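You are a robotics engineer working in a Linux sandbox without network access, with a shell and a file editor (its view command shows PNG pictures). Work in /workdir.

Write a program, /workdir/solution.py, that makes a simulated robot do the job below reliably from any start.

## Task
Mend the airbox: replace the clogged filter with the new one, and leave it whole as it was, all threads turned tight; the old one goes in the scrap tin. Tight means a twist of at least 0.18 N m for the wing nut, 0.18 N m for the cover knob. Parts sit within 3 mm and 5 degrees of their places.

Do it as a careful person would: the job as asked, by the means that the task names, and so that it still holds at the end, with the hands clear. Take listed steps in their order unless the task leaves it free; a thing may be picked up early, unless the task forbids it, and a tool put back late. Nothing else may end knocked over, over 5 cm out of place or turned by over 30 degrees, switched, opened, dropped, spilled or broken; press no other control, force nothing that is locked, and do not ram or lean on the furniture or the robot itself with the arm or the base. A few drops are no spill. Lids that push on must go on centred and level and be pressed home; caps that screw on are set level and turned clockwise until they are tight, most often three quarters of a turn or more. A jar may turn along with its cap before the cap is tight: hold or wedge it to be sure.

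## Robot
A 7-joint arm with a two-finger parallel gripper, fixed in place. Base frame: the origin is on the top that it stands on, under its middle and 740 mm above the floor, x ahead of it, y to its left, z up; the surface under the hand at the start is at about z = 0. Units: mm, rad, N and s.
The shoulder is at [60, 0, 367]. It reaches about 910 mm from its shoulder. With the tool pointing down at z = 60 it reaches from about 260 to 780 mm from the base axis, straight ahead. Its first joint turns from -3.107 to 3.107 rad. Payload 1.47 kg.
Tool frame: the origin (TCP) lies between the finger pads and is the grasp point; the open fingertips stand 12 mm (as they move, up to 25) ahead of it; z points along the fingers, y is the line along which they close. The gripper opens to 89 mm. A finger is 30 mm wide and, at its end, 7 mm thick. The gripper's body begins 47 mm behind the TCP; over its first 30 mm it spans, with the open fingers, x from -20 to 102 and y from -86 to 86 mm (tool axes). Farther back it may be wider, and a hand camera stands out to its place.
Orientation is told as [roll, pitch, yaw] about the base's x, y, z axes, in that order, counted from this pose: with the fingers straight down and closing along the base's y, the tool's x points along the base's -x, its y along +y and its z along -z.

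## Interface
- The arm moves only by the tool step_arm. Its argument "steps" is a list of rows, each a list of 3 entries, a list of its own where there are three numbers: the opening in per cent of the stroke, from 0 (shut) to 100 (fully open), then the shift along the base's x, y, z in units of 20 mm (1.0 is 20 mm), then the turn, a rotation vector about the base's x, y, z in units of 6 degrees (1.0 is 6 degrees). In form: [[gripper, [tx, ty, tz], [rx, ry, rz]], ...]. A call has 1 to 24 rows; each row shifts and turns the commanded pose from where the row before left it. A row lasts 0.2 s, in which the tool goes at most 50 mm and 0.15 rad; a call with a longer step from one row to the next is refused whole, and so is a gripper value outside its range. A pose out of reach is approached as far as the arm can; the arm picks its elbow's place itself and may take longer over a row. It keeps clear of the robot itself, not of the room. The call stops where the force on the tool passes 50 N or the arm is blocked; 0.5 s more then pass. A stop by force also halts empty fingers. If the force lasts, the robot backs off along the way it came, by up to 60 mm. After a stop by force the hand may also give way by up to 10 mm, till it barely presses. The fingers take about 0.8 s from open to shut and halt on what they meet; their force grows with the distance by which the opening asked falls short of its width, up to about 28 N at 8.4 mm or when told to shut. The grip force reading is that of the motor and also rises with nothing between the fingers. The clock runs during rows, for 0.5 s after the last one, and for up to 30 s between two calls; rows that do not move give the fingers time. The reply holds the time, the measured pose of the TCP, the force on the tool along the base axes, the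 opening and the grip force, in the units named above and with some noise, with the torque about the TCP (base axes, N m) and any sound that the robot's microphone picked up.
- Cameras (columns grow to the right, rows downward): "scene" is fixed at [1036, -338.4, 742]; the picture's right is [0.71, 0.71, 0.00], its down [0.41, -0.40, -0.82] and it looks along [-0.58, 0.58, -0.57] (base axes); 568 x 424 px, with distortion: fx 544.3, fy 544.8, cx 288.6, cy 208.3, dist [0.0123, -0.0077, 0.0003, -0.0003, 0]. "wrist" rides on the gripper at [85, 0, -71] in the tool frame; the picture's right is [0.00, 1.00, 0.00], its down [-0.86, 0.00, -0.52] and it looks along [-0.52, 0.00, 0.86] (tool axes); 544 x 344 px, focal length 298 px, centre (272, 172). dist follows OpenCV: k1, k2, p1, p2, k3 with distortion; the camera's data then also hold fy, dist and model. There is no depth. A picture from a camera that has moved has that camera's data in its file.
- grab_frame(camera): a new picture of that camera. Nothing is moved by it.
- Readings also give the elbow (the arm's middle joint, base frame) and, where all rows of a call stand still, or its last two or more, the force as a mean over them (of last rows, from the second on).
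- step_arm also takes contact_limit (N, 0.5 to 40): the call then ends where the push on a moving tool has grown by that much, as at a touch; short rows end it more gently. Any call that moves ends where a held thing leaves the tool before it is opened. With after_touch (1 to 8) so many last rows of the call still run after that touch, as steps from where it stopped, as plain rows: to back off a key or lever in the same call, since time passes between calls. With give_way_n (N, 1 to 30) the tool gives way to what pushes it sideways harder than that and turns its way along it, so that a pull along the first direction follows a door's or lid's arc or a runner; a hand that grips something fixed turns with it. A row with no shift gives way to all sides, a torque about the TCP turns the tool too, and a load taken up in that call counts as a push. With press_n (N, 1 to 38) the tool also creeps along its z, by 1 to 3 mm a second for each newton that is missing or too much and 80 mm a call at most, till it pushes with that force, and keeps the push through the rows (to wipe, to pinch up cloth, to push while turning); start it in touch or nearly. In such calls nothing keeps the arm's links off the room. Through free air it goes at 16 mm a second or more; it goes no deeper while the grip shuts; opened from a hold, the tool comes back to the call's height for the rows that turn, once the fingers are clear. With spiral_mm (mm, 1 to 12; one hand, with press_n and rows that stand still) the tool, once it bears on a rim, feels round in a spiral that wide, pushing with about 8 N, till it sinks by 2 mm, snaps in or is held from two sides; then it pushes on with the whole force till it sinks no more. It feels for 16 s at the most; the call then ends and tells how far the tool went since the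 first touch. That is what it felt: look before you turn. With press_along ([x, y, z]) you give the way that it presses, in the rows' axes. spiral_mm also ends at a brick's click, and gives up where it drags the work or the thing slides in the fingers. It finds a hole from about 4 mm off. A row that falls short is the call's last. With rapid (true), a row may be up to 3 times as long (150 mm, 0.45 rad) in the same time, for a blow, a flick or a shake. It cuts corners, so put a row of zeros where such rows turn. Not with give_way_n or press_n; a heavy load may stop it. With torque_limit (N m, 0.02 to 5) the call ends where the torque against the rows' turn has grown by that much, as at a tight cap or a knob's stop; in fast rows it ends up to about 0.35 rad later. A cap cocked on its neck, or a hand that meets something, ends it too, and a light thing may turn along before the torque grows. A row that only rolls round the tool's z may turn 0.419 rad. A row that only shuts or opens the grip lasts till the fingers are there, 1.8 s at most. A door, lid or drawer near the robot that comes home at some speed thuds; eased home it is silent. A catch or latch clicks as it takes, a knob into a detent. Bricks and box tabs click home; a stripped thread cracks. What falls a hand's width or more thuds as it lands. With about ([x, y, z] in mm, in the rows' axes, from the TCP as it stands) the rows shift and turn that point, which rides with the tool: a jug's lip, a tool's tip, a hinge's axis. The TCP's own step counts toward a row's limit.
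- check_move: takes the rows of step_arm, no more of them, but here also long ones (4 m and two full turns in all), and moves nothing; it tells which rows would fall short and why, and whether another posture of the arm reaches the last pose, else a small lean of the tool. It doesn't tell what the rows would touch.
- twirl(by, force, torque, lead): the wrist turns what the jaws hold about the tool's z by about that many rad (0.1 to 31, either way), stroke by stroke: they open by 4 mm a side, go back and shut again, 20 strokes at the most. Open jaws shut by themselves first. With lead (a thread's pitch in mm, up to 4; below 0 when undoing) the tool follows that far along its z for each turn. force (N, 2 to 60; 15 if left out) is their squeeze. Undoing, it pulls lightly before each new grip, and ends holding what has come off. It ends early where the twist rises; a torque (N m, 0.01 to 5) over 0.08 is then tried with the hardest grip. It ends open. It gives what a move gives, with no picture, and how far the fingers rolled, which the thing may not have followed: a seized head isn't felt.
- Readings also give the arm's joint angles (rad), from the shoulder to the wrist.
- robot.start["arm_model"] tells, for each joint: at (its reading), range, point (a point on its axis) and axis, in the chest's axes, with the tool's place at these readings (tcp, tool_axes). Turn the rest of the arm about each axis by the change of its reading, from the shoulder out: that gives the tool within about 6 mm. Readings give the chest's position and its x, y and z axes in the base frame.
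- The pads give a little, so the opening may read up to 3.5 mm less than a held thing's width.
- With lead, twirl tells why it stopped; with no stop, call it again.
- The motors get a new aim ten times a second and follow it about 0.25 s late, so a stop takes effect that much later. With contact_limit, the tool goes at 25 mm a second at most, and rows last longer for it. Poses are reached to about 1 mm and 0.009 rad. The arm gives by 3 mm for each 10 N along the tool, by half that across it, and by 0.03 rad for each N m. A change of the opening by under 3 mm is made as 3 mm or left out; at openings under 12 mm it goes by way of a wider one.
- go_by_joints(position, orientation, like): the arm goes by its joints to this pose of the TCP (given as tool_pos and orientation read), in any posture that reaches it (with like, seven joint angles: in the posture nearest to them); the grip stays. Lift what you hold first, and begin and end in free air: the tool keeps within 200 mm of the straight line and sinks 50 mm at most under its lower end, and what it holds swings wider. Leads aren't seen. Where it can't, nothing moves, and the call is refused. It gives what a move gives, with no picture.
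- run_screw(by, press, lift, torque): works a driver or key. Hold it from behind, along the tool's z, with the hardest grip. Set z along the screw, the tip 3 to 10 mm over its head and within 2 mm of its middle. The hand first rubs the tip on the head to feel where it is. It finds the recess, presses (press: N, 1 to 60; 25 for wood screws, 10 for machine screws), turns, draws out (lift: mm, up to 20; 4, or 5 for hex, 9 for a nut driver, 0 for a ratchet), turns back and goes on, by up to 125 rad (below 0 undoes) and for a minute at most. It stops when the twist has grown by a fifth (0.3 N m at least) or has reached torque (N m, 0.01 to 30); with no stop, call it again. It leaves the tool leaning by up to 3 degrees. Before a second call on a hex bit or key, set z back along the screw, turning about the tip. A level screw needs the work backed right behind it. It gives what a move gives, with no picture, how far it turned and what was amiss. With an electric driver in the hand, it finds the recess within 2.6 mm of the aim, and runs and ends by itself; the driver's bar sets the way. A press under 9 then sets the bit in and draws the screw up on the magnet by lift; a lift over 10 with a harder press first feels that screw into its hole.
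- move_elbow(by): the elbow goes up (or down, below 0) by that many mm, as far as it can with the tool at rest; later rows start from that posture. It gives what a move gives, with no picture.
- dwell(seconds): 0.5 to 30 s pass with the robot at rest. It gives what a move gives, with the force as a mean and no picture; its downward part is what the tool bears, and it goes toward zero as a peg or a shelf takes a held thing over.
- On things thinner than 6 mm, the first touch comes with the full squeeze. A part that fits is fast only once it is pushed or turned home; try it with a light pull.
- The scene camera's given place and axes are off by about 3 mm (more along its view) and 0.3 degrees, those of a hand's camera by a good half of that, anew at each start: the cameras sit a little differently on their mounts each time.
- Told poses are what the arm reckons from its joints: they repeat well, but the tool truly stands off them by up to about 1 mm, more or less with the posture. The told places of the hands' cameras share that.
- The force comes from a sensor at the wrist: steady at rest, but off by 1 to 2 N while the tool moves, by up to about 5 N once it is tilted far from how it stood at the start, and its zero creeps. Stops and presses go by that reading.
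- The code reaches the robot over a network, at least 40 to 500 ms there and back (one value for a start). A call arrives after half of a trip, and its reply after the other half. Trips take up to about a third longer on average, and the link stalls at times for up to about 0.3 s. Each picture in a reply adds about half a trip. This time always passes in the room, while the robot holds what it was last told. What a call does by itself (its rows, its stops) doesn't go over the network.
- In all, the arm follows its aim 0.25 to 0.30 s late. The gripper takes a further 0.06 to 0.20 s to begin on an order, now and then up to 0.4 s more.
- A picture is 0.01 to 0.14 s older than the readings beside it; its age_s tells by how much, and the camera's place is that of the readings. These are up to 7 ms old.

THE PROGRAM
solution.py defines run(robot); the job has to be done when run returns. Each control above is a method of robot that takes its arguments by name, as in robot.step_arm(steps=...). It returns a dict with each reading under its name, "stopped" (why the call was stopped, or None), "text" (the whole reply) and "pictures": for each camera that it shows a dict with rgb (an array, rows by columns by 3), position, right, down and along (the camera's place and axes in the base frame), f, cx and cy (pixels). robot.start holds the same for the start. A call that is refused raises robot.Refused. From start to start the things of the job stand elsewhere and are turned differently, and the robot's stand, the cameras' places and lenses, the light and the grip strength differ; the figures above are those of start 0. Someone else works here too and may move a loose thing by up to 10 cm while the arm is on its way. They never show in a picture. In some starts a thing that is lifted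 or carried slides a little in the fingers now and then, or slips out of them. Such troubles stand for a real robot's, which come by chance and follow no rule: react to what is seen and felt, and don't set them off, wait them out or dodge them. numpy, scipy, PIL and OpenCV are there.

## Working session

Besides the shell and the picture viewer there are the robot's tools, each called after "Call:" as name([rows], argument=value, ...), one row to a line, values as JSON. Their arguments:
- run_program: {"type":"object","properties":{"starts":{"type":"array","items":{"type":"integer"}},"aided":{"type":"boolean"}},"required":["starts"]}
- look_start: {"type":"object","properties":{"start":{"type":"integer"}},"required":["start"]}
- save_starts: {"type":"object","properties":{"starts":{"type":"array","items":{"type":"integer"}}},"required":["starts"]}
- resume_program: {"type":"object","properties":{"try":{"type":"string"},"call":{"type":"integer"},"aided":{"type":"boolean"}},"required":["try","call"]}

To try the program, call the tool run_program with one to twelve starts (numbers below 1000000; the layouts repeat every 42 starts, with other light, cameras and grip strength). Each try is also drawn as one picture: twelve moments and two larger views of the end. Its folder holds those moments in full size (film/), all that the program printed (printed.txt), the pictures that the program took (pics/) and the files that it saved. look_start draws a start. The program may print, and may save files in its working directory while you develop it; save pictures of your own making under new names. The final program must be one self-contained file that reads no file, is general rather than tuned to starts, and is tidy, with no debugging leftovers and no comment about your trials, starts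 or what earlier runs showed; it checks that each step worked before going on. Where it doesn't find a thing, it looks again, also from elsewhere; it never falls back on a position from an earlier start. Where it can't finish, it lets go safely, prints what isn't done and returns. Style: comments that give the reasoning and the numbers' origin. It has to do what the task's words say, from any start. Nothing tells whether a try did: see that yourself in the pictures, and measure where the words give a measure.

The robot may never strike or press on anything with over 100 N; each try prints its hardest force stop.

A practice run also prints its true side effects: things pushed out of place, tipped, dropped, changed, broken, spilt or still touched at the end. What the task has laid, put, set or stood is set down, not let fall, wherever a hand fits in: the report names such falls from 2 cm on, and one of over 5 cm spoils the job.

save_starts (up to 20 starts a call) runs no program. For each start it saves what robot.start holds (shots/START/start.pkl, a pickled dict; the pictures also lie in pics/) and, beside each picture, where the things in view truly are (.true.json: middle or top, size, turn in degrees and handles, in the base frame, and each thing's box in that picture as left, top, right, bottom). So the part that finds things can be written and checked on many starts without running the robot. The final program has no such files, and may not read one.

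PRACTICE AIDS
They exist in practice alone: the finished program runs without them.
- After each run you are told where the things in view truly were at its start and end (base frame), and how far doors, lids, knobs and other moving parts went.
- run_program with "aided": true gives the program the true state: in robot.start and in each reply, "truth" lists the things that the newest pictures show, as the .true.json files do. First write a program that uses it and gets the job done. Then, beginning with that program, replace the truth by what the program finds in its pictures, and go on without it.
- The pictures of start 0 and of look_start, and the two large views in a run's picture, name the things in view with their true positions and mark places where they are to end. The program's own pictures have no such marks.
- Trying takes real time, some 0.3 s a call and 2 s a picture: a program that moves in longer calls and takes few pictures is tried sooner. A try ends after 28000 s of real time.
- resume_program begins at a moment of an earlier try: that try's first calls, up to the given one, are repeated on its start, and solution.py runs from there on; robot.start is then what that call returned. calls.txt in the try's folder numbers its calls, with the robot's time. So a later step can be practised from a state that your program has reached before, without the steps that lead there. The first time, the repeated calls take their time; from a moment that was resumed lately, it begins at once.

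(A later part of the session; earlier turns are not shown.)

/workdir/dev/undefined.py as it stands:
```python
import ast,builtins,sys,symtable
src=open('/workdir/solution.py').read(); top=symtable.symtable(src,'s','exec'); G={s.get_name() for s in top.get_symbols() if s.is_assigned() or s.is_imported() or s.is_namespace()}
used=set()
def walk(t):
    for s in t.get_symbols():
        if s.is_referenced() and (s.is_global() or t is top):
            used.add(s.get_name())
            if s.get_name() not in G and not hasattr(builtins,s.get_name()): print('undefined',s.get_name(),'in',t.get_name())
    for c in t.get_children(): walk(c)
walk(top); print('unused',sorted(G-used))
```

```bash
cd /workdir && cat src/30_find.py src/40_room.py src/50_scout.py
```

```text
# ---------------------------------------------------------------- finding things

# Seen from above, the parts are level circles: (radius, height), the hole first.
CIRCLES = {KNOB: [(3.2, 19)], COVER: [(3.5, 103), (19.7, 103)], SEAL: [(3.2, 12), (7.3, 12)],
           NUT: [(4, 12), (8.3, 12)], LID: [(4.1, 23), (60.3, 9)],
           OLD_FILTER: [(35, 46), (58, 46)], NEW_FILTER: [(35, 46), (58, 46)]}
# Shades along other circles: (radius, height, shade, a value that fails, a value that passes).
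TINTS = {KNOB: [(12, 19, "light", -0.25, -0.5), (27, 0, "light", -0.9, -0.6), (9, 19, "hue", 0.25, 0.12)],
         COVER: [(12, 103, "light", -0.2, -0.45), (40, 88, "light", -0.2, -0.45)],
         SEAL: [(5.3, 12, "hue", -0.12, -0.3)],
         NUT: [(6, 12, "hue", 0.02, 0.1)],
         LID: [(40, 9, "light", -0.9, -0.6)],
         OLD_FILTER: [(46, 46, "light", -0.05, -0.25)],
         NEW_FILTER: [(46, 46, "hue", -0.1, -0.22), (46, 46, "light", -0.75, -0.45)]}


def convolve(image, kernel):
    return cv2.filter2D(np.float32(image), -1, np.float32(kernel), borderType=cv2.BORDER_CONSTANT)


def edge_map(view, plan, z, knee=0.06):
    """The edges on a level plane as complex numbers, and which places are seen.

    An edge's direction is doubled, so that it counts whichever side is the darker.
    Edges steeper than `knee`, in tone for each mm, count about fully.
    """
    tone, seen = view.sample(plan.points(z), view.logs)
    seen = cv2.erode(np.uint8(seen), np.ones((3, 3)))
    slope = (cv2.Sobel(tone, cv2.CV_32F, 1, 0) + 1j * cv2.Sobel(tone, cv2.CV_32F, 0, 1)) / (8 * plan.step)
    edge = (slope ** 2).sum(axis=2)
    return edge * seen / (abs(edge) + knee ** 2), seen


def outline_map(edge, seen, weights, normal):
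    """For each place, the share of an outline round it that lies on edges running its way."""
    along = convolve(edge.real, weights * np.cos(2 * normal)) + convolve(edge.imag, weights * np.sin(2 * normal))
    return along / np.maximum(convolve(seen, weights), 0.5)


def rim_map(view, plan, radius, z, knee=0.06):
    return outline_map(*edge_map(view, plan, z, knee), *plan.ring(radius, max(0.5, 0.7 * plan.step)))


def tint_map(view, plan, radius, z, shade, fails, passes):
    """For each place, how well a circle round it has a shade."""
    tone, seen = view.sample(plan.points(z), view.shades[shade])
    weights, _ = plan.ring(radius, plan.step)
    return convolve(ramp(tone, fails, passes) * seen, weights) / np.maximum(convolve(seen, weights), 0.5)


def hole_map(view, plan, radius, z):
    """For each place, how much darker it is than the darkest side of a circle just outside the radius."""
    red, seen = view.sample(plan.points(z), view.shades["light"])
    weights, angle = plan.ring(radius + 2, 0.7)
    sides = [weights * np.maximum(np.cos(angle - k * PI / 3) - 0.5, 0) for k in range(6)]
    around = np.min([convolve(red, side / side.sum()) for side in sides], axis=0)
    return (around - convolve(red, plan.ring(0, radius / 2.5)[0])) * (convolve(seen, weights) > 0.99)


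def part_scores(view, plan, part, floor=0):
    """How well each place fits a part that stands upright on a floor, from 0 to 1."""
    score = 1
    for radius, z in CIRCLES[part]:
        score = score * ramp(rim_map(view, plan, radius, floor + z), 0.15, 0.65)
        if radius < 5:
            score = score * ramp(hole_map(view, plan, radius, floor + z), 0.2, 0.7)
    for radius, z, *shade in TINTS[part]:
        score = score * ramp(tint_map(view, plan, radius, floor + z, *shade), 0.3, 0.8)
    return score


def centre_of(view, part, xy, floor, reach=3):
    """The middle of a part that is within reach of xy, to a fraction of a mm, and how well it fits."""
    plan = Plan(xy, CIRCLES[part][-1][0] + reach + 3, 0.4)
    fit = np.mean([rim_map(view, plan, radius, floor + z, 0.15) for radius, z in CIRCLES[part]], axis=0)
    fit *= plan.distance(xy) < reach
    weights = np.maximum(fit - 0.9 * fit.max(), 0) + 1e-12
    return np.array([np.average(line, weights=weights) for line in (plan.x, plan.y)]), float(fit.max())


def wing_scores(view, xy, floor):
    """For each degree of yaw, how much brass lies where the nut's wings then would."""
    yaws = np.radians(np.arange(180))
    ways = np.c_[np.cos(yaws), np.sin(yaws), 0 * yaws]
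    hue, seen = view.sample(np.array([at(xy, floor + z) + side * radius * ways for side in (-1, 1)
                                      for radius, z in ((12, 12), (14, 14), (16, 15), (18, 17))]), view.shades["hue"])
    brass = (ramp(hue, 0.03, 0.2) * seen).mean(axis=0)
    return np.mean([np.roll(brass, k) for k in range(-4, 5)], axis=0)


def find_tin(views, plan, empty=True):
    """How well the scrap tin fits at best, and its block: a square rim, round a yellow label while it is empty."""
    edge, seen = (sum(maps) for maps in zip(*(edge_map(view, plan, TIN_RIM, 0.03) for view in views)))
    label = np.max([tint_map(view, plan, 10, TIN_FLOOR, "hue", 0.08, 0.2) for view in views], axis=0)
    patch, fits = Plan((0, 0), 1.5 * TIN_HALF, plan.step), []
    for yaw in np.radians(np.arange(0, 90, 2)):
        u, v = (abs(patch.points(0)[..., :2] @ unit(yaw + side)) for side in (0, PI / 2))
        # The rim is straight but for the last 15 mm of each side.
        weights = np.exp(-0.5 * ((np.maximum(u, v) - TIN_HALF) / 1.5) ** 2) * (np.minimum(u, v) < TIN_HALF - 15)
        fit = outline_map(edge, seen, weights / weights.sum(), yaw + (v > u) * PI / 2)
        xy, score = plan.best(fit * (0.5 + 0.5 * ramp(label, 0.1, 0.4)) if empty else fit)
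        fits.append((score, Block(xy, 0, TIN_RIM, (TIN_HALF, TIN_HALF), yaw)))
    return max(fits, key=lambda fit: fit[0])


def airbox_scores(view, plan):
    """How well each place fits the closed airbox: a dark drum with lighter things round it."""
    red = view.shades["light"]
    away = np.arctan2(plan.y - view.origin[1], plan.x - view.origin[0])
    steep = np.arctan2(view.origin[2] - 140, plan.distance(view.origin))

    def tone(radius, angle, z):
        return view.sample(np.dstack([plan.x + radius * np.cos(away + angle),
                                      plan.y + radius * np.sin(away + angle), z + 0 * away]), red)

    def mean(values):
        count = sum(seen for _, seen in values)
        return sum(v * seen for v, seen in values) / np.maximum(count, 0.8 * len(values))

    inside = [tone(r, a, z) for z in (80, 135) for r in (30, 60) for a in np.arange(8) * PI / 4]
    # The outline: both flanks, and the far half of the shoulder (radius 20, 50 mm from the axis).
    pairs = [[tone(70 + d, a, z) for d in (-8, 8)] for a in (-PI / 2, PI / 2) for z in (85, 105, 125)]
    for a in np.linspace(-PI / 2, PI / 2, 9):
        lean = np.arctan2(np.sin(steep), np.cos(steep) * math.cos(a))
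        pairs.append([tone(50 + r * np.sin(lean), a, 137 + r * np.cos(lean)) for r in (12, 28)])
    dark = mean([(ramp(v, -0.2, -0.6), seen) for v, seen in inside])
    edge = mean([(ramp(o - i, 0.05, 0.45), si & so) for (i, si), (o, so) in pairs])
    return dark ** 2 * edge


def calibrate(views, axis):
    """The airbox's axis and the error of the camera's mount, from the knob's socket as seen from all sides.

    The nearest views come first. The axis comes out in the arm's own reckoning, which is what
    the moves need. Returns None if the socket is not there.
    """
    (radius, height), = CIRCLES[KNOB]
    top, sightings, reach = KNOB.seat + height, [], 30
    for view in views:
        plan = Plan(axis, reach + 8, 0.5)
        xy, depth = plan.best(hole_map(view, plan, radius, top) * (plan.distance(axis) < reach))
        xy, fit = centre_of(view, KNOB, xy, KNOB.seat)
        if depth > 0.3 and fit > 0.5:
            sightings.append((view, view.project(at(xy, top))))
            axis, reach = xy, 10

    def misfit(x):
        # Each term is scaled by its scatter: 0.4 px, 2 mm and 0.003 rad for the mount, 0.5 mm in height.
        pixels = [np.subtract(view.corrected(x[:6]).project(x[6:]), seen) for view, seen in sightings]
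        return np.r_[np.ravel(pixels) / 0.4, x[:3] / 2, x[3:6] / 0.003, (x[8] - top) / 0.5]

    if len(sightings) >= 4:
        fit = least_squares(misfit, np.r_[np.zeros(6), axis, top], loss="soft_l1", f_scale=2)
        if np.median(abs(fit.fun)) < 2:
            return fit.x[6:8], fit.x[:6]
    return None


# ---------------------------------------------------------------- free space

def outside(a, b):
    """Distance from a corner, given the distances beyond its two faces; below 0 inside."""
    return np.hypot(np.maximum(a, 0), np.maximum(b, 0)) + np.minimum(np.maximum(a, b), 0)


class Block(namedtuple("Block", "xy radius top half yaw", defaults=((0, 0), 0.0))):
    """An upright block with rounded corners; with no half sides it is a cylinder."""

    def distance(self, points):
        offset = points[..., :2] - self.xy
        return outside(abs(offset @ unit(self.yaw)) - self.half[0],
                       abs(offset @ unit(self.yaw + PI / 2)) - self.half[1]) - self.radius


STAND = Block((0, 40), 0, 100, (140, 185))  # the plate that the robot stands on, taken generously
LEAN = 1.0  # rad; a part on its side falls upright once it is raised by 0.8
BENCH_RADIUS = 430  # farther from the airbox, wooden walls cannot be told from the bench


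def hand_balls(width):
    """The hand as balls (x, y, z, radius) in the tool's axes, from the robot's description."""
    balls = [(80, 0, -75, 28), (0, 0, -110, 48), (0, 0, -175, 55), (0, 0, -247, 65)]
    for side in (-1, 1):
        balls += [(x, side * (width / 2 + 3), finger_reach(width) - 6, 6) for x in (-9, 9)]
        balls += [(0, side * (width / 2 + 20), -22, 20), (0, side * 55, -75, 32)]
    return np.array(balls, float)


def bare_bench(view):
    """A map of the pixels that show bare bench: wide, wood-coloured patches with no sharp edge."""
    tone = cv2.GaussianBlur(view.tone, (0, 0), 1)
    slope = np.hypot(cv2.Sobel(tone, cv2.CV_32F, 1, 0), cv2.Sobel(tone, cv2.CV_32F, 0, 1)) / 8
    # The grain changes by up to half as much from pixel to pixel.
    smooth = (slope < [0.05, 0.025, 0.04]).all(axis=2)
    red, green, blue = tone.transpose(2, 0, 1)
    # Sheen makes wood nearly as pale as paper; so a patch is judged by its median as well.
    maybe = smooth & (view.clear > 0) & (red > -1.1) & (abs(green) < 0.28) & (abs(blue + 0.1) < 0.48)
    count, labels, stats, _ = cv2.connectedComponentsWithStats(
        cv2.morphologyEx(maybe.astype(np.uint8), cv2.MORPH_OPEN, np.ones((5, 5))), connectivity=4)
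    bare = np.zeros(labels.shape, np.uint8)
    for i in range(1, count):
        if stats[i, cv2.CC_STAT_AREA] > 1500 and np.median(blue[labels == i]) < 0.17:
            bare[labels == i] = 1
    # Growing by two pixels gives back what the edges' blur took, and closes specks.
    return cv2.dilate(bare, np.ones((5, 5))).astype(np.float32)


class Room:
    """What is in the way: known things as blocks, and all else that was not seen to be bare bench."""

    def __init__(self, axis, views, blocks):
        self.axis, self.plan = axis, Plan(axis, BENCH_RADIUS + 120, 4)
        self.blocks = {"stand": STAND, **blocks}
        free = np.zeros(self.plan.x.shape, bool)
        for view in views:
            bare, seen = view.sample(self.plan.points(0), bare_bench(view))
            free |= seen & (bare > 0.9)
        # Known things may go away, so their places count as bench, shadows included.
        for block in blocks.values():
            free |= block.distance(self.plan.points(0)) < 30
        far = self.plan.distance(axis) > BENCH_RADIUS
        # Of other things only the outline is known. Narrow ones are taken to be low, and those
        # over 45 mm across to be as tall as the leaflet, but for the stand's deep shadow.
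        other = ~free & ~far & (STAND.distance(self.plan.points(0)) > 75)
        disc = cv2.getStructuringElement(cv2.MORPH_ELLIPSE, (11, 11))
        wide = cv2.morphologyEx(other.astype(np.uint8), cv2.MORPH_OPEN, disc) > 0
        self.unknown = [(self.distance_map(~free), 25), (self.distance_map(wide | far), 270)]

    def distance_map(self, taken):
        outside, inside = (cv2.distanceTransform(m.astype(np.uint8), cv2.DIST_L2, 5) for m in (~taken, taken))
        return (outside - inside) * self.plan.step

    def clearance(self, points, ignore=()):
        """Distance of points from the nearest thing."""
        cell = np.round((points[..., :2] - self.plan.centre) / self.plan.step).astype(int) + self.plan.n
        cell = np.clip(cell, 0, 2 * self.plan.n)
        things = [(side[cell[..., 1], cell[..., 0]], top) for side, top in self.unknown]
        things += [(b.distance(points), b.top) for name, b in self.blocks.items() if name not in ignore]
        return np.min([outside(side, points[..., 2] - top) for side, top in things], axis=0)

    def hand_clearance(self, pose, width, ignore=()):
        balls = hand_balls(width)
        centres = pose.tcp[..., None, :] + balls[:, :3] @ pose.axes.T
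        return (self.clearance(centres, ignore) - balls[:, 3]).min(axis=-1)

    def merit(self, pose, width, ignore=()):
        """How good a pose is, as mm of room for hand and forearm; 35 is as good as any."""
        _, wrist, ahead = posture(pose)
        arm = self.clearance(wrist - np.outer([0, 70, 140], ahead)).min() - 55
        return min(self.hand_clearance(pose, width, ignore), arm, 70 * ease(pose) - 20, 35)

    def place(self, part, xy):
        self.blocks[part.name] = Block(xy, part.radius, part.height)

    def free_spot(self, part):
        """The best place for a part to wait: how much room it has there, and where it is."""
        spots = Plan(self.axis, BENCH_RADIUS, 10).points(0).reshape(-1, 3)
        floor = self.clearance(spots, [part.name]) - part.radius
        spots, floor = spots[floor >= min(5, floor.max())], floor[floor >= min(5, floor.max())]
        hand = np.sort([self.hand_clearance(Pose(spots + [0, 0, part.hold], yaw), part.opening, [part.name])
                        for yaw in np.arange(12) * PI / 6], axis=0)[-5]
        # On the way there the hand's body is higher than the leaflet; the part and the fingers' links must pass it.
        way = np.min([self.clearance(at(self.axis, 200) + t * (spots - at(self.axis, 0)), ["airbox"])
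                      for t in (0.4, 0.6, 0.8, 1)], axis=0) - max(part.radius, 60)
        radii = np.arange(250, 801, 10)
        easy = [min(ease(Pose(at(SHOULDER[:2] + [r, 0], z + part.hold), -PI)) for z in (0, STUD_TOP + 15))
                for r in radii]
        easy = np.interp(np.linalg.norm(spots[:, :2] - SHOULDER[:2], axis=1), radii, easy, -1, -1)
        swing = LEFT_LIMIT - np.arctan2(spots[:, 1], spots[:, 0] - SHOULDER[0])
        room = np.min([floor, 1.5 * hand, 3 * way, 90 * easy - 15, 150 * swing], axis=0)
        # Room counts up to 35 mm; beyond that, nearer the airbox is better, being farther from the bench's edge.
        best = np.argmax(room.clip(max=35) - 0.08 * np.linalg.norm(spots[:, :2] - self.axis, axis=1))
        return room[best], spots[best, :2]

    def share_out(self, orders):
        """Spots for all parts, chosen in the first of the orders that leaves each 22 mm of room, else in the best."""
        plans = []
        for order in orders:
            trial, spots, least = copy(self), {}, 22
            trial.blocks = dict(self.blocks)
            for part in order:
                room, spots[part] = trial.free_spot(part)
                trial.place(part, spots[part])
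                least = min(least, room)
            plans.append((least, spots))
        least, spots = max(plans, key=lambda plan: plan[0])
        if least < 0:
            raise Trouble("there is no room on the bench for the parts")
        return spots

    def room_to_lean(self, part):
        """A pose on free bench with the hand leaning by LEAN, and room to get there from upright."""
        spots = Plan(self.axis, BENCH_RADIUS, 20).points(0).reshape(-1, 3)
        floor = self.clearance(spots, [part.name])
        places, floor, options = spots[floor > 30] + [0, 0, 26], floor[floor > 30], []
        for yaw in np.arange(24) * PI / 12:
            rooms = np.minimum(self.hand_clearance(Pose(places, yaw, LEAN), part.opening, [part.name]), floor / 2)
            options += [(room, Pose(tcp, wound(tcp, yaw), LEAN)) for tcp, room in zip(places, rooms) if room > 0]
        for _, pose in sorted(options, key=lambda option: -option[0]):
            upright = pose._replace(pitch=0).at_height(STUD_TOP + 45)
            if all(self.merit(pose.towards(upright, t), part.opening, [part.name]) > 0 for t in (0, 0.25, 0.5, 1)):
                return pose
        raise Trouble(f"there is no room to stand the {part.name} up")


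# ---------------------------------------------------------------- moving about and looking

TRAVEL_Z = 240  # empty fingers pass 25 mm over the closed airbox
ABOVE_ALL = 300  # and here over the leaflet, which is 265 mm high
FOUND = 0.45  # of a score of 1; other things with a hole stay under this once they are marked down


class Grip(namedtuple("Grip", "side pitch")):
    """A way to hold a part: by its middle, or a filter by its wall, which is at 43.3 mm to one side."""

    def pose(self, xy, z, yaw):
        # The pads' patch of contact, 9.5 mm ahead of the TCP, is to lie at the wall's mid line.
        offset = 9.5 * math.sin(self.pitch) * unit(yaw) + self.side * 43.3 * unit(yaw + PI / 2)
        return Pose(at(xy + offset, z), yaw, self.pitch)

    def poses(self, xy, z, yaw=0.0, period=PI / 12):
        """All poses within the wrist's range whose yaw is `yaw` and a whole number of periods."""
        middle = yaw_for(xy, 0)
        count = int(PI / period) + 1
        yaws = middle + wrap(yaw - middle, period) + period * np.arange(-count, count + 1)
        return [self.pose(xy, z, y) for y in yaws if abs(y - middle) < 2.8]


UPRIGHT = Grip(0, 0.0)


def within_reach(xy, far=650):
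    """The nearest place over which the upright hand can turn freely, high up."""
    way = xy - SHOULDER[:2]
    return SHOULDER[:2] + way * np.clip(np.linalg.norm(way), 320, far) / np.linalg.norm(way)


class Scout:
    """Takes the hand's camera about the room, and finds things with it."""

    def __init__(self, robot):
        self.scene, self.arm = View(robot.start["pictures"]["scene"]), Arm(robot)
        self.mount, self.wood = np.zeros(6), None
        self.axis = self.room = None

    def travel(self, pose, z=TRAVEL_Z):
        """Go up, and across until over a pose."""
        arm = self.arm
        if arm.pose.tcp[2] < z - 2:
            arm.move(arm.pose.at_height(z))
        if not pose.pitch and abs(arm.pose.pitch) < 0.02:
            turn = yaw_for(arm.pose.tcp, yaw_for(pose.tcp, pose.yaw)) - arm.pose.yaw
            if abs(turn) > 0.8:
                arm.roll(turn)
                arm.tidy_elbow()
        arm.fly(pose.at_height(z))

    def best_pose(self, poses, width, ignore):
        """The pose with most room, also for the way down to it; of equals, the least turn from here."""
        def score(pose):
            merit = min(self.room.merit(p, width, ignore) for p in (pose, pose.at_height(TRAVEL_Z)))
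            return merit - 2 * abs(pose.yaw - self.arm.pose.yaw)
        return max(poses, key=score)

    def look(self):
        """A picture from the hand, after a row of rest, since it may be 0.14 s older than its pose."""
        arm = self.arm
        arm.rest()
        picture = arm.robot.grab_frame(camera="wrist")["pictures"]["wrist"]
        return View(picture, self.mount, (arm.tcp, arm.axes, arm.width), self.wood)

    def look_at(self, xy):
        """A picture of a place from travelling height; the camera sees little behind itself."""
        centre = within_reach(xy)
        poses = [p for p in UPRIGHT.poses(centre, TRAVEL_Z) if (xy - centre) @ unit(p.yaw) > -30]
        self.travel(self.best_pose(poses, 89, []))
        self.arm.open_to(89)
        return self.look()

    def look_round(self, xy, z):
        """Four pictures from over a place, a quarter turn apart."""
        arm = self.arm
        way = math.copysign(1, arm.reading["joint angles"][6])
        self.travel(Pose(at(xy, z), yaw_for(xy, way * 0.75 * PI)), max(z, ABOVE_ALL))
        arm.move(arm.pose.at_height(z))
        views = [self.look()]
        for _ in range(3):
            arm.roll(way * PI / 2)
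            views.append(self.look())
        return views

    def look_closely(self, xy, floor):
        """Pictures of a place from three sides, each from as low as there is room for the hand."""
        centre, views = within_reach(xy, 700), []
        for roll in sorted((-2, 0, 2), reverse=self.arm.reading["joint angles"][6] > 0):
            high = Pose(at(centre, max(TRAVEL_Z, floor + 80)), yaw_for(centre, roll))
            self.travel(high, high.tcp[2])
            self.arm.open_to(89)
            # The camera's axis meets the tool's 69 mm ahead of the TCP.
            lower = map(high.at_height, np.arange(floor + 80, high.tcp[2], 40))
            self.arm.move(next((pose for pose in lower if self.room.merit(pose, 89) > 10), high))
            views.append(self.look())
        return views

    def viewpoints(self, xy):
        """Ever wider looks for something that should be at xy: (views, the patch to search)."""
        if self.room:
            yield [self.look_at(xy)], (xy, 190)
        for centre in [xy] + [self.axis + 150 * unit(k * PI / 2) for k in range(4)]:
            yield self.look_round(within_reach(centre), ABOVE_ALL), (centre, 340)

    def survey(self):
        """Find the airbox, then the new filter, the tin and the free bench around it."""
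        self.arm.open_to(89)
        for guess in self.airbox_guesses():
            high = self.look_round(within_reach(guess, 600), 400)
            self.wood = wood_colour(high)
            plan = Plan(guess, 120, 4)
            guess, score = plan.best(np.mean([airbox_scores(v.corrected(self.mount, self.wood), plan) for v in high], axis=0))
            found = score > 0.3 and calibrate(self.look_round(guess, TRAVEL_Z) + high, guess)
            if found:
                break
        else:
            raise Trouble("the airbox was not found")
        self.axis, self.mount = found
        high = [view.corrected(self.mount, self.wood) for view in high]
        first = [(high, (self.axis, BENCH_RADIUS))]
        xy = self.search_part(NEW_FILTER, chain(first, self.viewpoints(self.axis)))
        tin = self.search_tin(chain(first, self.viewpoints(self.axis)))
        self.room = Room(self.axis, high, {"airbox": Block(self.axis, 78, KNOB.seat + KNOB.height), "tin": tin,
                                           NEW_FILTER.name: Block(xy, NEW_FILTER.radius, NEW_FILTER.height)})

    def airbox_guesses(self):
        """Places that look like the airbox. The scene camera suggests where the hand's camera looks first."""
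        plan = Plan(SHOULDER, 800, 10)
        bearing = np.arctan2(plan.y, plan.x - SHOULDER[0])
        reach = (plan.distance(SHOULDER) > 250) & (abs(bearing) < LEFT_LIMIT)
        hint = (airbox_scores(self.scene, plan) + 0.01) * reach
        while hint.any():
            towards = bearing.flat[np.argmax(hint)]
            # Swing round on a circle well inside the room's walls, with the camera facing outwards.
            now = math.atan2(self.arm.tcp[1], self.arm.tcp[0] - SHOULDER[0])
            for angle in np.linspace(now, min(towards, 1.6), math.ceil(abs(towards - now) / 0.7) + 1)[1:]:
                xy = SHOULDER[:2] + 380 * unit(angle)
                self.arm.fly(Pose(at(xy, 400), yaw_for(xy, math.copysign(2.5, self.arm.reading["joint angles"][6]))))
            score = airbox_scores(self.look(), plan) * reach
            guess, best = plan.best((score + hint) * (score > 0.35))
            if best:
                yield guess
            hint *= abs(bearing - towards) > 0.4

    def search_part(self, part, looks):
        """Where a part stands on the bench, from the first of the looks that shows it."""
        for views, patch in looks:
            plan = Plan(*patch, 1 if part.radius < 50 else 1.5)
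            score = np.max([part_scores(view, plan, part) for view in views], axis=0)
            if self.room:
                score *= np.where(self.room.clearance(plan.points(0), [part.name]) > 0, 1, 0.6)
            xy, best = plan.best(score)
            if best > FOUND:
                return xy
        raise Setback(f"the {part.name} was not found")

    @staticmethod
    def search_tin(looks):
        for views, patch in looks:
            score, tin = find_tin(views, Plan(*patch, 2))
            if score > 0.55:
                return tin
        raise Trouble("the scrap tin was not found")

    def wings_on_stud(self):
        """The yaw of the nut's wings, from two sides, as the seal and the stud may hide one."""
        pose = self.best_pose(UPRIGHT.poses(self.axis, STUD_TOP + 33), 89, ["airbox"])
        self.travel(pose)
        self.arm.open_to(89)
        self.arm.move(pose)
        scores = wing_scores(self.look(), self.axis, NUT.seat)
        self.arm.roll(math.copysign(PI / 2, self.arm.reading["joint angles"][6]))
        return math.radians(np.argmax(scores + wing_scores(self.look(), self.axis, NUT.seat)))
```

```bash
cd /workdir && cat src/60_job.py dev/x_log.py dev/x_trace.py dev/x_dice.py; python3 dev/undefined.py
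```

```text
# ---------------------------------------------------------------- the job

STACK = (KNOB, COVER, SEAL, NUT, LID)
# Who chooses a spot on the bench first: those that roll should, but wide ones may have to.
PARKING_ORDERS = (STACK, (COVER, KNOB, SEAL, NUT, LID), (COVER, KNOB, LID, SEAL, NUT))
CARRY = STUD_TOP + 18  # height of a carried part's underside; it may slide down by some mm
# The upright hand's body would meet the stud while it holds a filter; these pitches clear it by 5 mm.
WALL_GRIPS = [Grip(side, pitch) for side in (-1, 1) for pitch in (-0.54, 0.58)]
THREAD_START = {KNOB: 175, NUT: 135.5}  # height of the underside where the thread takes
# A stroke brings the same shape back between the fingers: five of six lobes, or the other wing.
STROKE_ANGLE = {KNOB: 5 * PI / 3, NUT: PI}
LEAD = 1 / (2 * PI)  # mm for each rad
TIGHT = 0.3  # N m: the 0.18 asked, and more than the 0.08 by which a reading scatters


class Job(Scout):
    def __init__(self, robot):
        super().__init__(robot)
        self.loose = {NEW_FILTER}  # the parts that stand on the bench; the others are on the airbox
        self.spots = {}  # where on the bench each part is to wait
        self.wings = 0.0  # yaw of the nut, once it is tight again

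    # ---- taking and setting down

    def sight(self, part):
        """Find a loose part anew, as it may have been moved."""
        try:
            xy = self.search_part(part, self.viewpoints(self.room.blocks[part.name].xy))
        except Setback:
            self.loose.remove(part)
            raise
        self.room.place(part, xy)
        return xy

    def grasp(self, part, pose, grip=UPRIGHT):
        """Go to a part and close on it."""
        arm = self.arm
        self.travel(pose)
        arm.open_to(part.opening)
        arm.move(pose.at_height(pose.tcp[2] + 32), step=30)
        if part in self.loose:
            # A last look from close by, which is also the most exact one.
            xy, view = self.room.blocks[part.name].xy, self.look()
            plan = Plan(xy, part.radius + 30, 1)
            seen, score = plan.best(part_scores(view, plan, part) * (plan.distance(xy) < 12))
            if score < 0.3:
                raise Setback(f"the {part.name} has been moved")
            pose = pose._replace(tcp=pose.tcp + at(centre_of(view, part, seen, 0)[0] - xy, 0))
            arm.move(pose.at_height(pose.tcp[2] + 32))
        # On the airbox a part may sit higher than it should, by as much as the filter's spigot.
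        if arm.feel(pose.tcp[2]) and arm.tcp[2] > pose.tcp[2] + (2 if part in self.loose else 16):
            self.release(part)
            raise Setback(f"the fingers do not pass over the {part.name}")
        arm.open_to(0)
        # The pads give up to 3.5 mm, and the seal gives too.
        if not -4 < arm.width - part.width < 2.5:
            self.release(part)
            if part not in self.loose:
                self.miss(part, self.axis)
            raise Setback(f"the {part.name} was missed")
        arm.held = part, grip

    def miss(self, part, xy):
        """Note that a part has to be looked for on the bench, beginning at xy."""
        self.loose.add(part)
        self.room.place(part, xy)

    def lift(self):
        """Raise the held part to carrying height; along the stud with care, in case it catches."""
        arm, (part, _) = self.arm, self.arm.held
        if gap(arm.tcp, self.axis) > 60:
            arm.move(arm.pose.at_height(CARRY + part.hold), step=30)
        elif arm.pose.tcp[2] < CARRY + part.hold - 2 and arm.feel(CARRY + part.hold, limit=15):
            raise Trouble(f"the {part.name} catches on something")

    def carry(self, pose):
        self.lift()
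        self.travel(pose, self.arm.pose.tcp[2])

    def release(self, part):
        self.arm.held = None
        self.arm.open_to(part.opening)
        self.arm.move(self.arm.pose.at_height(self.arm.pose.tcp[2] + 35), step=20)

    def set_down(self, pose, early=30):
        """Lower the held part from over a pose until it stands; early, if it has slid down the fingers."""
        arm, (part, _) = self.arm, self.arm.held
        rest = pose.tcp[2]
        arm.fly(pose.at_height(rest + 55))
        touched = arm.feel(rest + 8) or arm.feel(rest - 18, step=1.5, limit=3)
        if not touched or arm.tcp[2] > rest + early:
            raise Setback(f"the {part.name} cannot be set down")
        self.release(part)

    def park(self):
        """Set the held part on its spot on the bench."""
        part, grip = self.arm.held
        xy = self.spots[part] if part in self.spots else self.room.free_spot(part)[1]
        pose = self.best_pose(grip.poses(xy, part.hold), part.opening, [part.name])
        self.carry(pose)
        self.set_down(pose)
        self.miss(part, xy)

    def turn_over(self, part, place, tilt, azimuth):
        """Take a fallen part, whose axis tilts towards an azimuth, and set it down on free bench, more upright."""
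        arm, xy, z = self.arm, place[:2], place[2] + 24
        # Held near the fingers' edge that will be lowest, it reaches the bench as soon as they do.
        pose = Pose(at(xy + 8 * unit(azimuth), z), wound(xy, azimuth + PI))
        lean = True
        if tilt == PI:
            # From upside down it has to be raised by 1.1 rad, so the hand starts from a lean the other way.
            pose = self.best_pose(Grip(0, -0.35).poses(xy, z + 5), 60, [part.name])
        elif place[2] or self.room.merit(pose, 60, [part.name]) < 0:
            # Where the hand has no room for that, it only fetches the part; on the airbox, past the stud.
            across = (math.atan2(*(xy - self.axis)[::-1]), PI) if place[2] else ()
            pose, lean = self.best_pose(UPRIGHT.poses(xy, z, *across), 60, [part.name, "airbox"][:1 + bool(place[2])]), False
        self.travel(pose)
        arm.open_to(60)
        arm.move(pose.at_height(pose.tcp[2] + 32), step=30)
        arm.feel(pose.tcp[2])
        arm.open_to(0)
        if arm.width < part.width / 2:
            return self.release(part)
        arm.held, goal = (part, UPRIGHT), self.room.room_to_lean(part)
        upright = goal._replace(pitch=0)
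        self.carry(upright)
        self.set_down(goal if lean else upright)
        self.miss(part, goal.tcp[:2])
        return arm.fly(upright.at_height(TRAVEL_Z))

    def slide_on(self, pose):
        """Carry the held part over the stud, and lower it until the hand is at a pose."""
        arm, (part, _), rest = self.arm, self.arm.held, pose.tcp[2]
        # A hand that stops lower than this has the part past all snags, though it may have slid in the fingers.
        home = rest + min(part.snag - 1.5, 12)
        self.carry(pose)
        for spirals in (1, 1, 0):
            if not arm.feel(rest + 5, step=3):
                arm.feel(rest - 4, step=1.5, limit=3)
            if arm.tcp[2] > home and spirals:
                arm.spiral()
            if arm.tcp[2] < home:
                return
        raise Setback(f"the {part.name} does not go on")

    # ---- threads

    def unscrew(self, part):
        """Turn a part off its thread, stroke by stroke; ends with it held."""
        arm, stroke = self.arm, STROKE_ANGLE[part]
        poses = UPRIGHT.poses(self.axis, part.seat + part.hold, *((self.wings_on_stud(), PI) if part is NUT else ()))
        pose = min(poses, key=lambda p: abs(yaw_for(self.axis, p.yaw) - stroke / 2))
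        self.grasp(part, pose)
        for n in range(round(12 * 2 * PI / stroke)):
            arm.roll(stroke)
            # A light pull tells whether the thread still holds.
            if not arm.feel(arm.pose.tcp[2] + 9, step=1.5, limit=7):
                return
            self.regrip(part, pose, min(part.seat + (n + 1) * stroke * LEAD, THREAD_START[part]))
        raise Trouble(f"the {part.name} does not come off")

    def regrip(self, part, pose, underside):
        """Let go, turn back to the start of a stroke, and close again where the part has got to."""
        arm = self.arm
        arm.open_to(part.opening)
        arm.roll(pose.yaw - arm.pose.yaw)
        arm.move(pose.at_height(underside + part.hold))
        arm.open_to(0)

    def screw_on(self, part, pose):
        """Turn the held part, which rests on the start of its thread, until it is tight."""
        arm, stroke = self.arm, STROKE_ANGLE[part]
        for n in range(round(12 * 2 * PI / stroke)):
            end = pose.yaw - stroke
            while arm.pose.yaw > end + 0.02:
                if arm.roll(end - arm.pose.yaw, torque_limit=0.22) and self.tighten():
                    return
            self.regrip(part, pose, max(THREAD_START[part] - (n + 1) * stroke * LEAD, part.seat))
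        raise Trouble(f"the {part.name} does not get tight")

    def tighten(self):
        """After a stop by torque, go on in steps of about 0.06 N m; True once two readings show it tight."""
        readings = []
        for _ in range(14):
            self.arm.roll(-0.05)
            readings.append(self.arm.reading["wrist_torque"][2])
            if sum(torque > TIGHT for torque in readings) == 2:
                return True
            if len(readings) > 5 and max(readings[-3:]) < 0.1:
                break
        return False

    # ---- the parts on the stud

    def pick_up(self, part):
        """Take one of the stack's parts from the bench or from the stud."""
        if part in self.loose:
            xy = self.sight(part)
            across = (math.radians(np.argmax(wing_scores(self.look_at(xy), xy, 0))), PI) if part is NUT else ()
            self.grasp(part, self.best_pose(UPRIGHT.poses(xy, part.hold, *across), part.opening, [part.name]))
        elif part in THREAD_START:
            self.unscrew(part)
        else:
            # The seal sits between the nut's wings, so the fingers go either side of those.
            across = (self.wings_on_stud(), PI) if part is SEAL else ()
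            poses = UPRIGHT.poses(self.axis, part.seat + part.hold, *across)
            self.grasp(part, self.best_pose(poses, part.opening, ["airbox"]))

    def take_off(self, part):
        self.pick_up(part)
        self.park()

    def put_on(self, part):
        # Only a grip taken on the bench tells, by the hand's height, whether the part is home.
        if part not in self.loose:
            self.take_off(part)
        self.pick_up(part)
        z = THREAD_START.get(part, part.seat) + part.hold
        if part in THREAD_START:
            pose = Pose(at(self.axis, z), yaw_for(self.axis, -STROKE_ANGLE[part] / 2))
        else:
            poses = UPRIGHT.poses(self.axis, z, *((self.wings, PI) if part is SEAL else ()))
            pose = self.best_pose(poses, part.opening, ["airbox"])
        self.slide_on(pose)
        if part in THREAD_START:
            self.screw_on(part, pose)
        self.leave_on_airbox(part)
        if part is NUT:
            self.wings = self.wings_on_stud()

    def leave_on_airbox(self, part):
        self.loose.discard(part)
        self.room.blocks.pop(part.name, None)
        self.release(part)

    # ---- the filters

    def pick_up_filter(self, part, xy, floor, name):
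        """Take a filter with a grip that also suits the named place where it is to go; returns the pose there."""
        source = (self.sight(part), 0, part.name) if part in self.loose else (self.axis, part.seat, "airbox")
        top = CARRY + part.hold

        def options(grip, xy, floor, name):
            return [(min(self.room.merit(p, part.opening, [name]) for p in (pose, pose.at_height(top))), pose)
                    for pose in grip.poses(xy, floor + part.hold, period=0.3)]

        # The tighter end decides; then come more room at both ends, and little turning.
        plans = [(min(m, n) + 0.05 * (m + n) - 2 * abs(a.yaw - b.yaw), grip, a, b)
                 for grip in WALL_GRIPS
                 for (m, a), (n, b) in product(options(grip, *source), options(grip, xy, floor, name))]
        for _, grip, a, b in sorted(plans, key=lambda plan: -plan[0])[:200]:
            if all(ease(a.towards(b, t).at_height(top)) > 0 for t in np.linspace(0, 1, 9)):
                self.grasp(part, a, grip)
                return b
        raise Trouble(f"no way is found to carry the {part.name}")

    def scrap(self, part):
        blocks = self.room.blocks
        tin = blocks["tin"] = self.search_tin(self.viewpoints(blocks["tin"].xy))
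        pose = self.pick_up_filter(part, tin.xy, TIN_FLOOR, "tin")
        # Set 5 mm off the middle, so that the outer finger has room inside the tin.
        pose = pose._replace(tcp=pose.tcp - at(5 * self.arm.held[1].side * unit(pose.yaw + PI / 2), 0))
        self.carry(pose)
        # On the tin's rim it would land 24 mm early.
        self.set_down(pose, early=17)
        view, plan = self.look_at(tin.xy), Plan(tin.xy, 130, 1.5)
        xy, score = plan.best(part_scores(view, plan, part, TIN_FLOOR))
        fit, seen = find_tin([view], Plan(tin.xy, 180, 2), empty=False)
        if score < 0.2 or fit < 0.4 or seen.distance(xy) > 5 - part.radius:
            self.miss(part, tin.xy)
            raise Setback(f"the {part.name} is not in the tin")
        blocks["tin"] = tin._replace(top=TIN_FLOOR + part.height)
        blocks.pop(part.name, None)

    def fit(self, part):
        if part not in self.loose:
            self.pick_up_filter(part, self.spots[part], 0, part.name)
            self.park()
        self.slide_on(self.pick_up_filter(part, self.axis, part.seat, "airbox"))
        self.leave_on_airbox(part)

    # ---- the whole

    def steps(self):
        return ([(f"take off the {part.name}", self.take_off, part) for part in STACK]
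                + [("put the clogged filter in the tin", self.scrap, OLD_FILTER), ("fit the new filter", self.fit, NEW_FILTER)]
                + [(f"put on the {part.name}", self.put_on, part) for part in reversed(STACK)])

    def prepare(self):
        self.survey()
        self.spots = {NEW_FILTER: self.room.blocks[NEW_FILTER.name].xy, **self.room.share_out(PARKING_ORDERS)}

    def attempt(self, step, part):
        """Do a step; after a setback, begin it again from wherever the part has got to."""
        for tries_left in range(5, -1, -1):
            try:
                if self.arm.held:
                    self.park()
                return step(part)
            except Setback as setback:
                if not tries_left:
                    raise
                print(f"Trying again with the {part.name}: {setback}.")
                if isinstance(setback, Slipped):
                    self.after_slip(part)

    def after_slip(self, part):
        """What slips out over the stud falls onto it; elsewhere it has to be looked for."""
        place = self.arm.tcp[:2]
        self.arm.open_to(part.opening)
        if gap(place, self.axis) < (50 if part.radius == OLD_FILTER.radius else 4):
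            self.loose.discard(part)
        else:
            self.miss(part, place)

    def withdraw(self):
        """Set down whatever is still held, and take the hand clear."""
        arm = self.arm
        if arm.held:
            with suppress(Setback, Trouble):
                self.park()
        if arm.held:
            part, _ = arm.held
            with suppress(Slipped):
                arm.feel(part.hold)
            self.release(part)
        arm.move(arm.pose.at_height(max(arm.pose.tcp[2], ABOVE_ALL)))


def run(robot):
    job = Job(robot)
    to_do = job.steps()
    try:
        job.prepare()
        while to_do:
            job.attempt(*to_do[0][1:])
            to_do.pop(0)
        print("The airbox is mended, and the clogged filter is in the tin.")
    except (Setback, Trouble, robot.Refused) as trouble:
        print(f"Giving up: {trouble}. Not done: {', '.join(name for name, _, _ in to_do)}.")
    with suppress(Setback, Trouble, robot.Refused):
        job.withdraw()
# ======== development logger
import pickle,traceback,functools
LOG=[]; TXT=open('log.txt','w'); DEPTH=[0]
def say(*a): TXT.write(' '.join(map(str,a))+'\n'); TXT.flush()
def short(r):
    skip=('clock','elbow','chest position','chest axes','joints allow','contact_force' if 'mean force' in r else 'zzz')
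    t=' | '.join(l for l in r['text'].split('\n') if not l.startswith(skip))
    for a,b in (('contact_force','F'),('wrist_torque','T'),('orientation','o'),('tool_pos','p'),('mean force','mF'),('grip_force','g'),('width','w'),('joint angles','q'),(', ',','),(': ',':'),(' | ',' ')): t=t.replace(a,b)
    return t.replace("the force on the tool changed by as much as was asked; the commanded pose now lies on the row's line,as far along as the tool got",'TOUCH')
NCALL=[0]
_call=Arm.call
def _logged(self,control,**k):
    st=_call(self,control,**k); NCALL[0]+=1
    rows=k.get('steps'); d=''
    if rows: d=f"n{len(rows)} g{rows[0][0]:.0f} d{np.round(20*np.sum([r[1] for r in rows],0),1).tolist()} r{np.round(np.radians(6*np.sum([r[2] for r in rows],0)),2).tolist()}".replace(' ','',0).replace(', ',',')
    say(f"  #{NCALL[0]} {self.reading['clock']:.0f}",control[:4],d,','.join(f'{a[:6]}={b}' for a,b in k.items() if a!='steps'),short(self.reading))
    return st
Arm.call=_logged
def snap(job,tag,cam='wrist',rest=True):
    arm=job.arm
    if rest: arm.rest(1)
    r=arm.robot.grab_frame(camera=cam); NCALL[0]+=1
    e=dict(tag=tag,pic=r['pictures'][cam],tcp=arm.tcp,axes=arm.axes,width=arm.width,truth=r.get('truth',[]),clock=arm.reading['clock'],call=NCALL[0],cam=cam)
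    LOG.append(e); return e
def traced(cls,*names):
    for n in names:
        def deco(f,n=n):
            @functools.wraps(f)
            def g(self,*a,**k):
                say('>'*(DEPTH[0]+1),n,*[x.name for x in a if isinstance(x,Part)],f'#{NCALL[0]}'); DEPTH[0]+=1
                try: return f(self,*a,**k)
                finally: DEPTH[0]-=1
            return g
        setattr(cls,n,deco(getattr(cls,n)))
# ======== development: log pictures (and truth when aided), without using it
TN={'cover knob':'cover knob','cover':'airbox cover','seal':'stud seal','wing nut':'wing nut','filter lid':'filter lid','new filter':'new filter','clogged filter':'clogged filter'}
STK=[]
_look=Scout.look
LAST=[{}]
def _l(self):
    v=_look(self); NCALL[0]+=1; arm=self.arm; tag='/'.join(f.name for f in traceback.extract_stack()[-7:-1] if f.name not in('g','_logged','attempt','run','_run'))
    e=dict(tag=tag,pic=v.picture,tcp=arm.tcp,axes=arm.axes,width=arm.width,truth=LAST[0].get('truth',[]),clock=arm.reading['clock'],call=NCALL[0],cam='wrist',mount=self.mount,wood=self.wood,axis=self.axis)
    LOG.append(e); say('   PIC',len(LOG)-1,tag,*[f"{x['name']}:{np.round(x['centre']).astype(int).tolist()}y{x['yaw']:.0f}t{x['tilt']}" for x in e['truth'] if x['name'] in TN.values()]); return v
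Scout.look=_l
def spy(name,fmt):
    f=globals()[name]
    def g(*a,**k):
        r=f(*a,**k); say('   =',name,fmt(r,*a)); return r
    globals()[name]=g
spy('calibrate',lambda r,*a:r and (np.round(r[0],1).tolist(),np.round(r[1],3).tolist()))
spy('find_tin',lambda r,*a:(round(r[0],2),r[1].xy.tolist()))
spy('part_scores',lambda r,v,plan,P,*a:(P.name,round(float(r.max()),2),plan.best(r)[0].round().tolist()))
spy('airbox_scores',lambda r,v,plan:(round(float(r.max()),2),plan.best(r)[0].round().tolist()))
spy('wing_scores',lambda r,*a:(round(float(r.max()),2),int(np.argmax(r))))
traced(Job,'survey','take_off','park','pick_up','put_on','scrap','fit','slide_on','screw_on','unscrew','tighten','set_down','sight','after_slip','withdraw')
_run=run; _print=print
def print(*a): say('PRINT',*a); _print(*[str(x)[:110] for x in a],f'#{NCALL[0]}')
def run(robot):
    gf=robot.grab_frame
    def g2(**k):
        LAST[0]=gf(**k); return LAST[0]
    robot.grab_frame=g2
    try: _run(robot)
    except Exception as ex: say(traceback.format_exc()); _print('CRASH',repr(ex),[f.name for f in traceback.extract_tb(ex.__traceback__) if f.name!='g'][2:],'#',NCALL[0])
    pickle.dump(LOG,open('log.pkl','wb'))
_as=Job.after_slip
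def _after(self,part):
    arm=self.arm; p=arm.tcp; heard=arm.reading['text'].count('thud')
    _as(self,part); arm.robot.dwell(seconds=2); NCALL[0]+=1
    e=snap(self,'slip','scene',False); e2=snap(self,'slip','wrist',False)
    t=[x for x in e['truth']+e2['truth'] if x['name']==TN[part.name]]
    say('DROP',part.name,'hand',p.round().tolist(),'fall',round(p[2]-part.hold),'r',round(gap(p,self.axis)),'->',*([np.round(t[0]['centre']).tolist(),'tilt',t[0]['tilt'],'moved',round(gap(p,t[0]['centre']))] if t else ['unseen']),f'#{NCALL[0]}')
Job.after_slip=_after
traced(Job,'turn_over','look_closely')
def _run(robot):
    import random
    job=Job(robot); job.prepare(); arm=job.arm
    def truth(part,xy):
        job.look_at(xy)
        for cam in (None,'scene'):
            T=LOG[-1]['truth'] if not cam else snap(job,'x',cam,False)['truth']
            for x in T:
                if x['name']==TN[part.name]: return x
    def note(part,xy,what,az=None):
        n=len(LOG); t=truth(part,xy)
        if not t or t['centre'][2]<0: _print(part.name,what,'lost'); return None
        c=np.array(t['centre'][:2]); job.miss(part,c); job.look_closely(c+np.random.uniform(-3,3,2),0)
        for e in LOG[n:]: e['case']=(part.name,n,what,az,t)
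        say('CASE',part.name,what,t['centre'],t['tilt'],t['yaw'],'moved',round(gap(c,xy))); OUT.append(f"{what}:{t['tilt']}"); return t
    def cycle(part):
        xy=job.spots[part]
        job.pick_up(part) if part is not NUT else job.grasp(part,job.best_pose(UPRIGHT.poses(xy,part.hold,math.radians(truth(part,xy)['yaw'])+PI/2,PI),56,[part.name]))
        goal=job.room.room_to_lean(part); job.carry(goal._replace(pitch=0)); job.set_down(goal); arm.fly(goal._replace(pitch=0).at_height(TRAVEL_Z))
        t=note(part,goal.tcp[:2],'lay',goal.yaw)
        if t and 60<t['tilt']<120:
            job.turn_over(part,at(t['centre'],0),PI/2,goal.yaw); t=note(part,job.room.blocks[part.name].xy,'up')
        for k in range(3):
            if not t: return
            c=np.array(t['centre'][:2])
            if t['tilt']>170 and part is KNOB:
                job.turn_over(part,at(c,0),PI,0); t=note(part,job.room.blocks[part.name].xy,'flip'); continue
            pose=job.best_pose(UPRIGHT.poses(c,25),60,[part.name]); job.travel(pose); arm.open_to(60); arm.move(pose.at_height(60)); arm.feel(25); arm.open_to(0)
            if arm.width<8: job.release(part); t=note(part,c,'missed'); continue
            arm.held=part,UPRIGHT; p=job.best_pose(UPRIGHT.poses(goal.tcp[:2],25),60,[part.name]); job.carry(p); arm.fly(p._replace(pitch=random.uniform(0,.5)).at_height(25+random.uniform(35,60)))
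            arm.held=None; arm.open_to(60); arm.rest(6); arm.move(arm.pose.at_height(TRAVEL_Z)); t=note(part,goal.tcp[:2],'drop')
    for part in (KNOB,COVER,SEAL,NUT):
        OUT=[]
        job.attempt(job.take_off,part)
        if part is not COVER:
            if part is NUT: w=NUT; 
            try: cycle(part)
            except (Setback,Trouble) as e:
                OUT.append(str(e)[:40]); arm.held=None; arm.open_to(60); arm.move(arm.pose.at_height(TRAVEL_Z))
            _print(part.name,*OUT)
_grasp=Job.grasp
def _g(self,part,pose,grip=UPRIGHT):
    if part is NUT and part in self.loose:
        self.travel(pose); self.arm.open_to(60); self.arm.move(pose.at_height(60)); self.arm.feel(28); self.arm.open_to(0); self.arm.held=part,grip
    else: _grasp(self,part,pose,grip)
Job.grasp=_g
unused ['STK']
```

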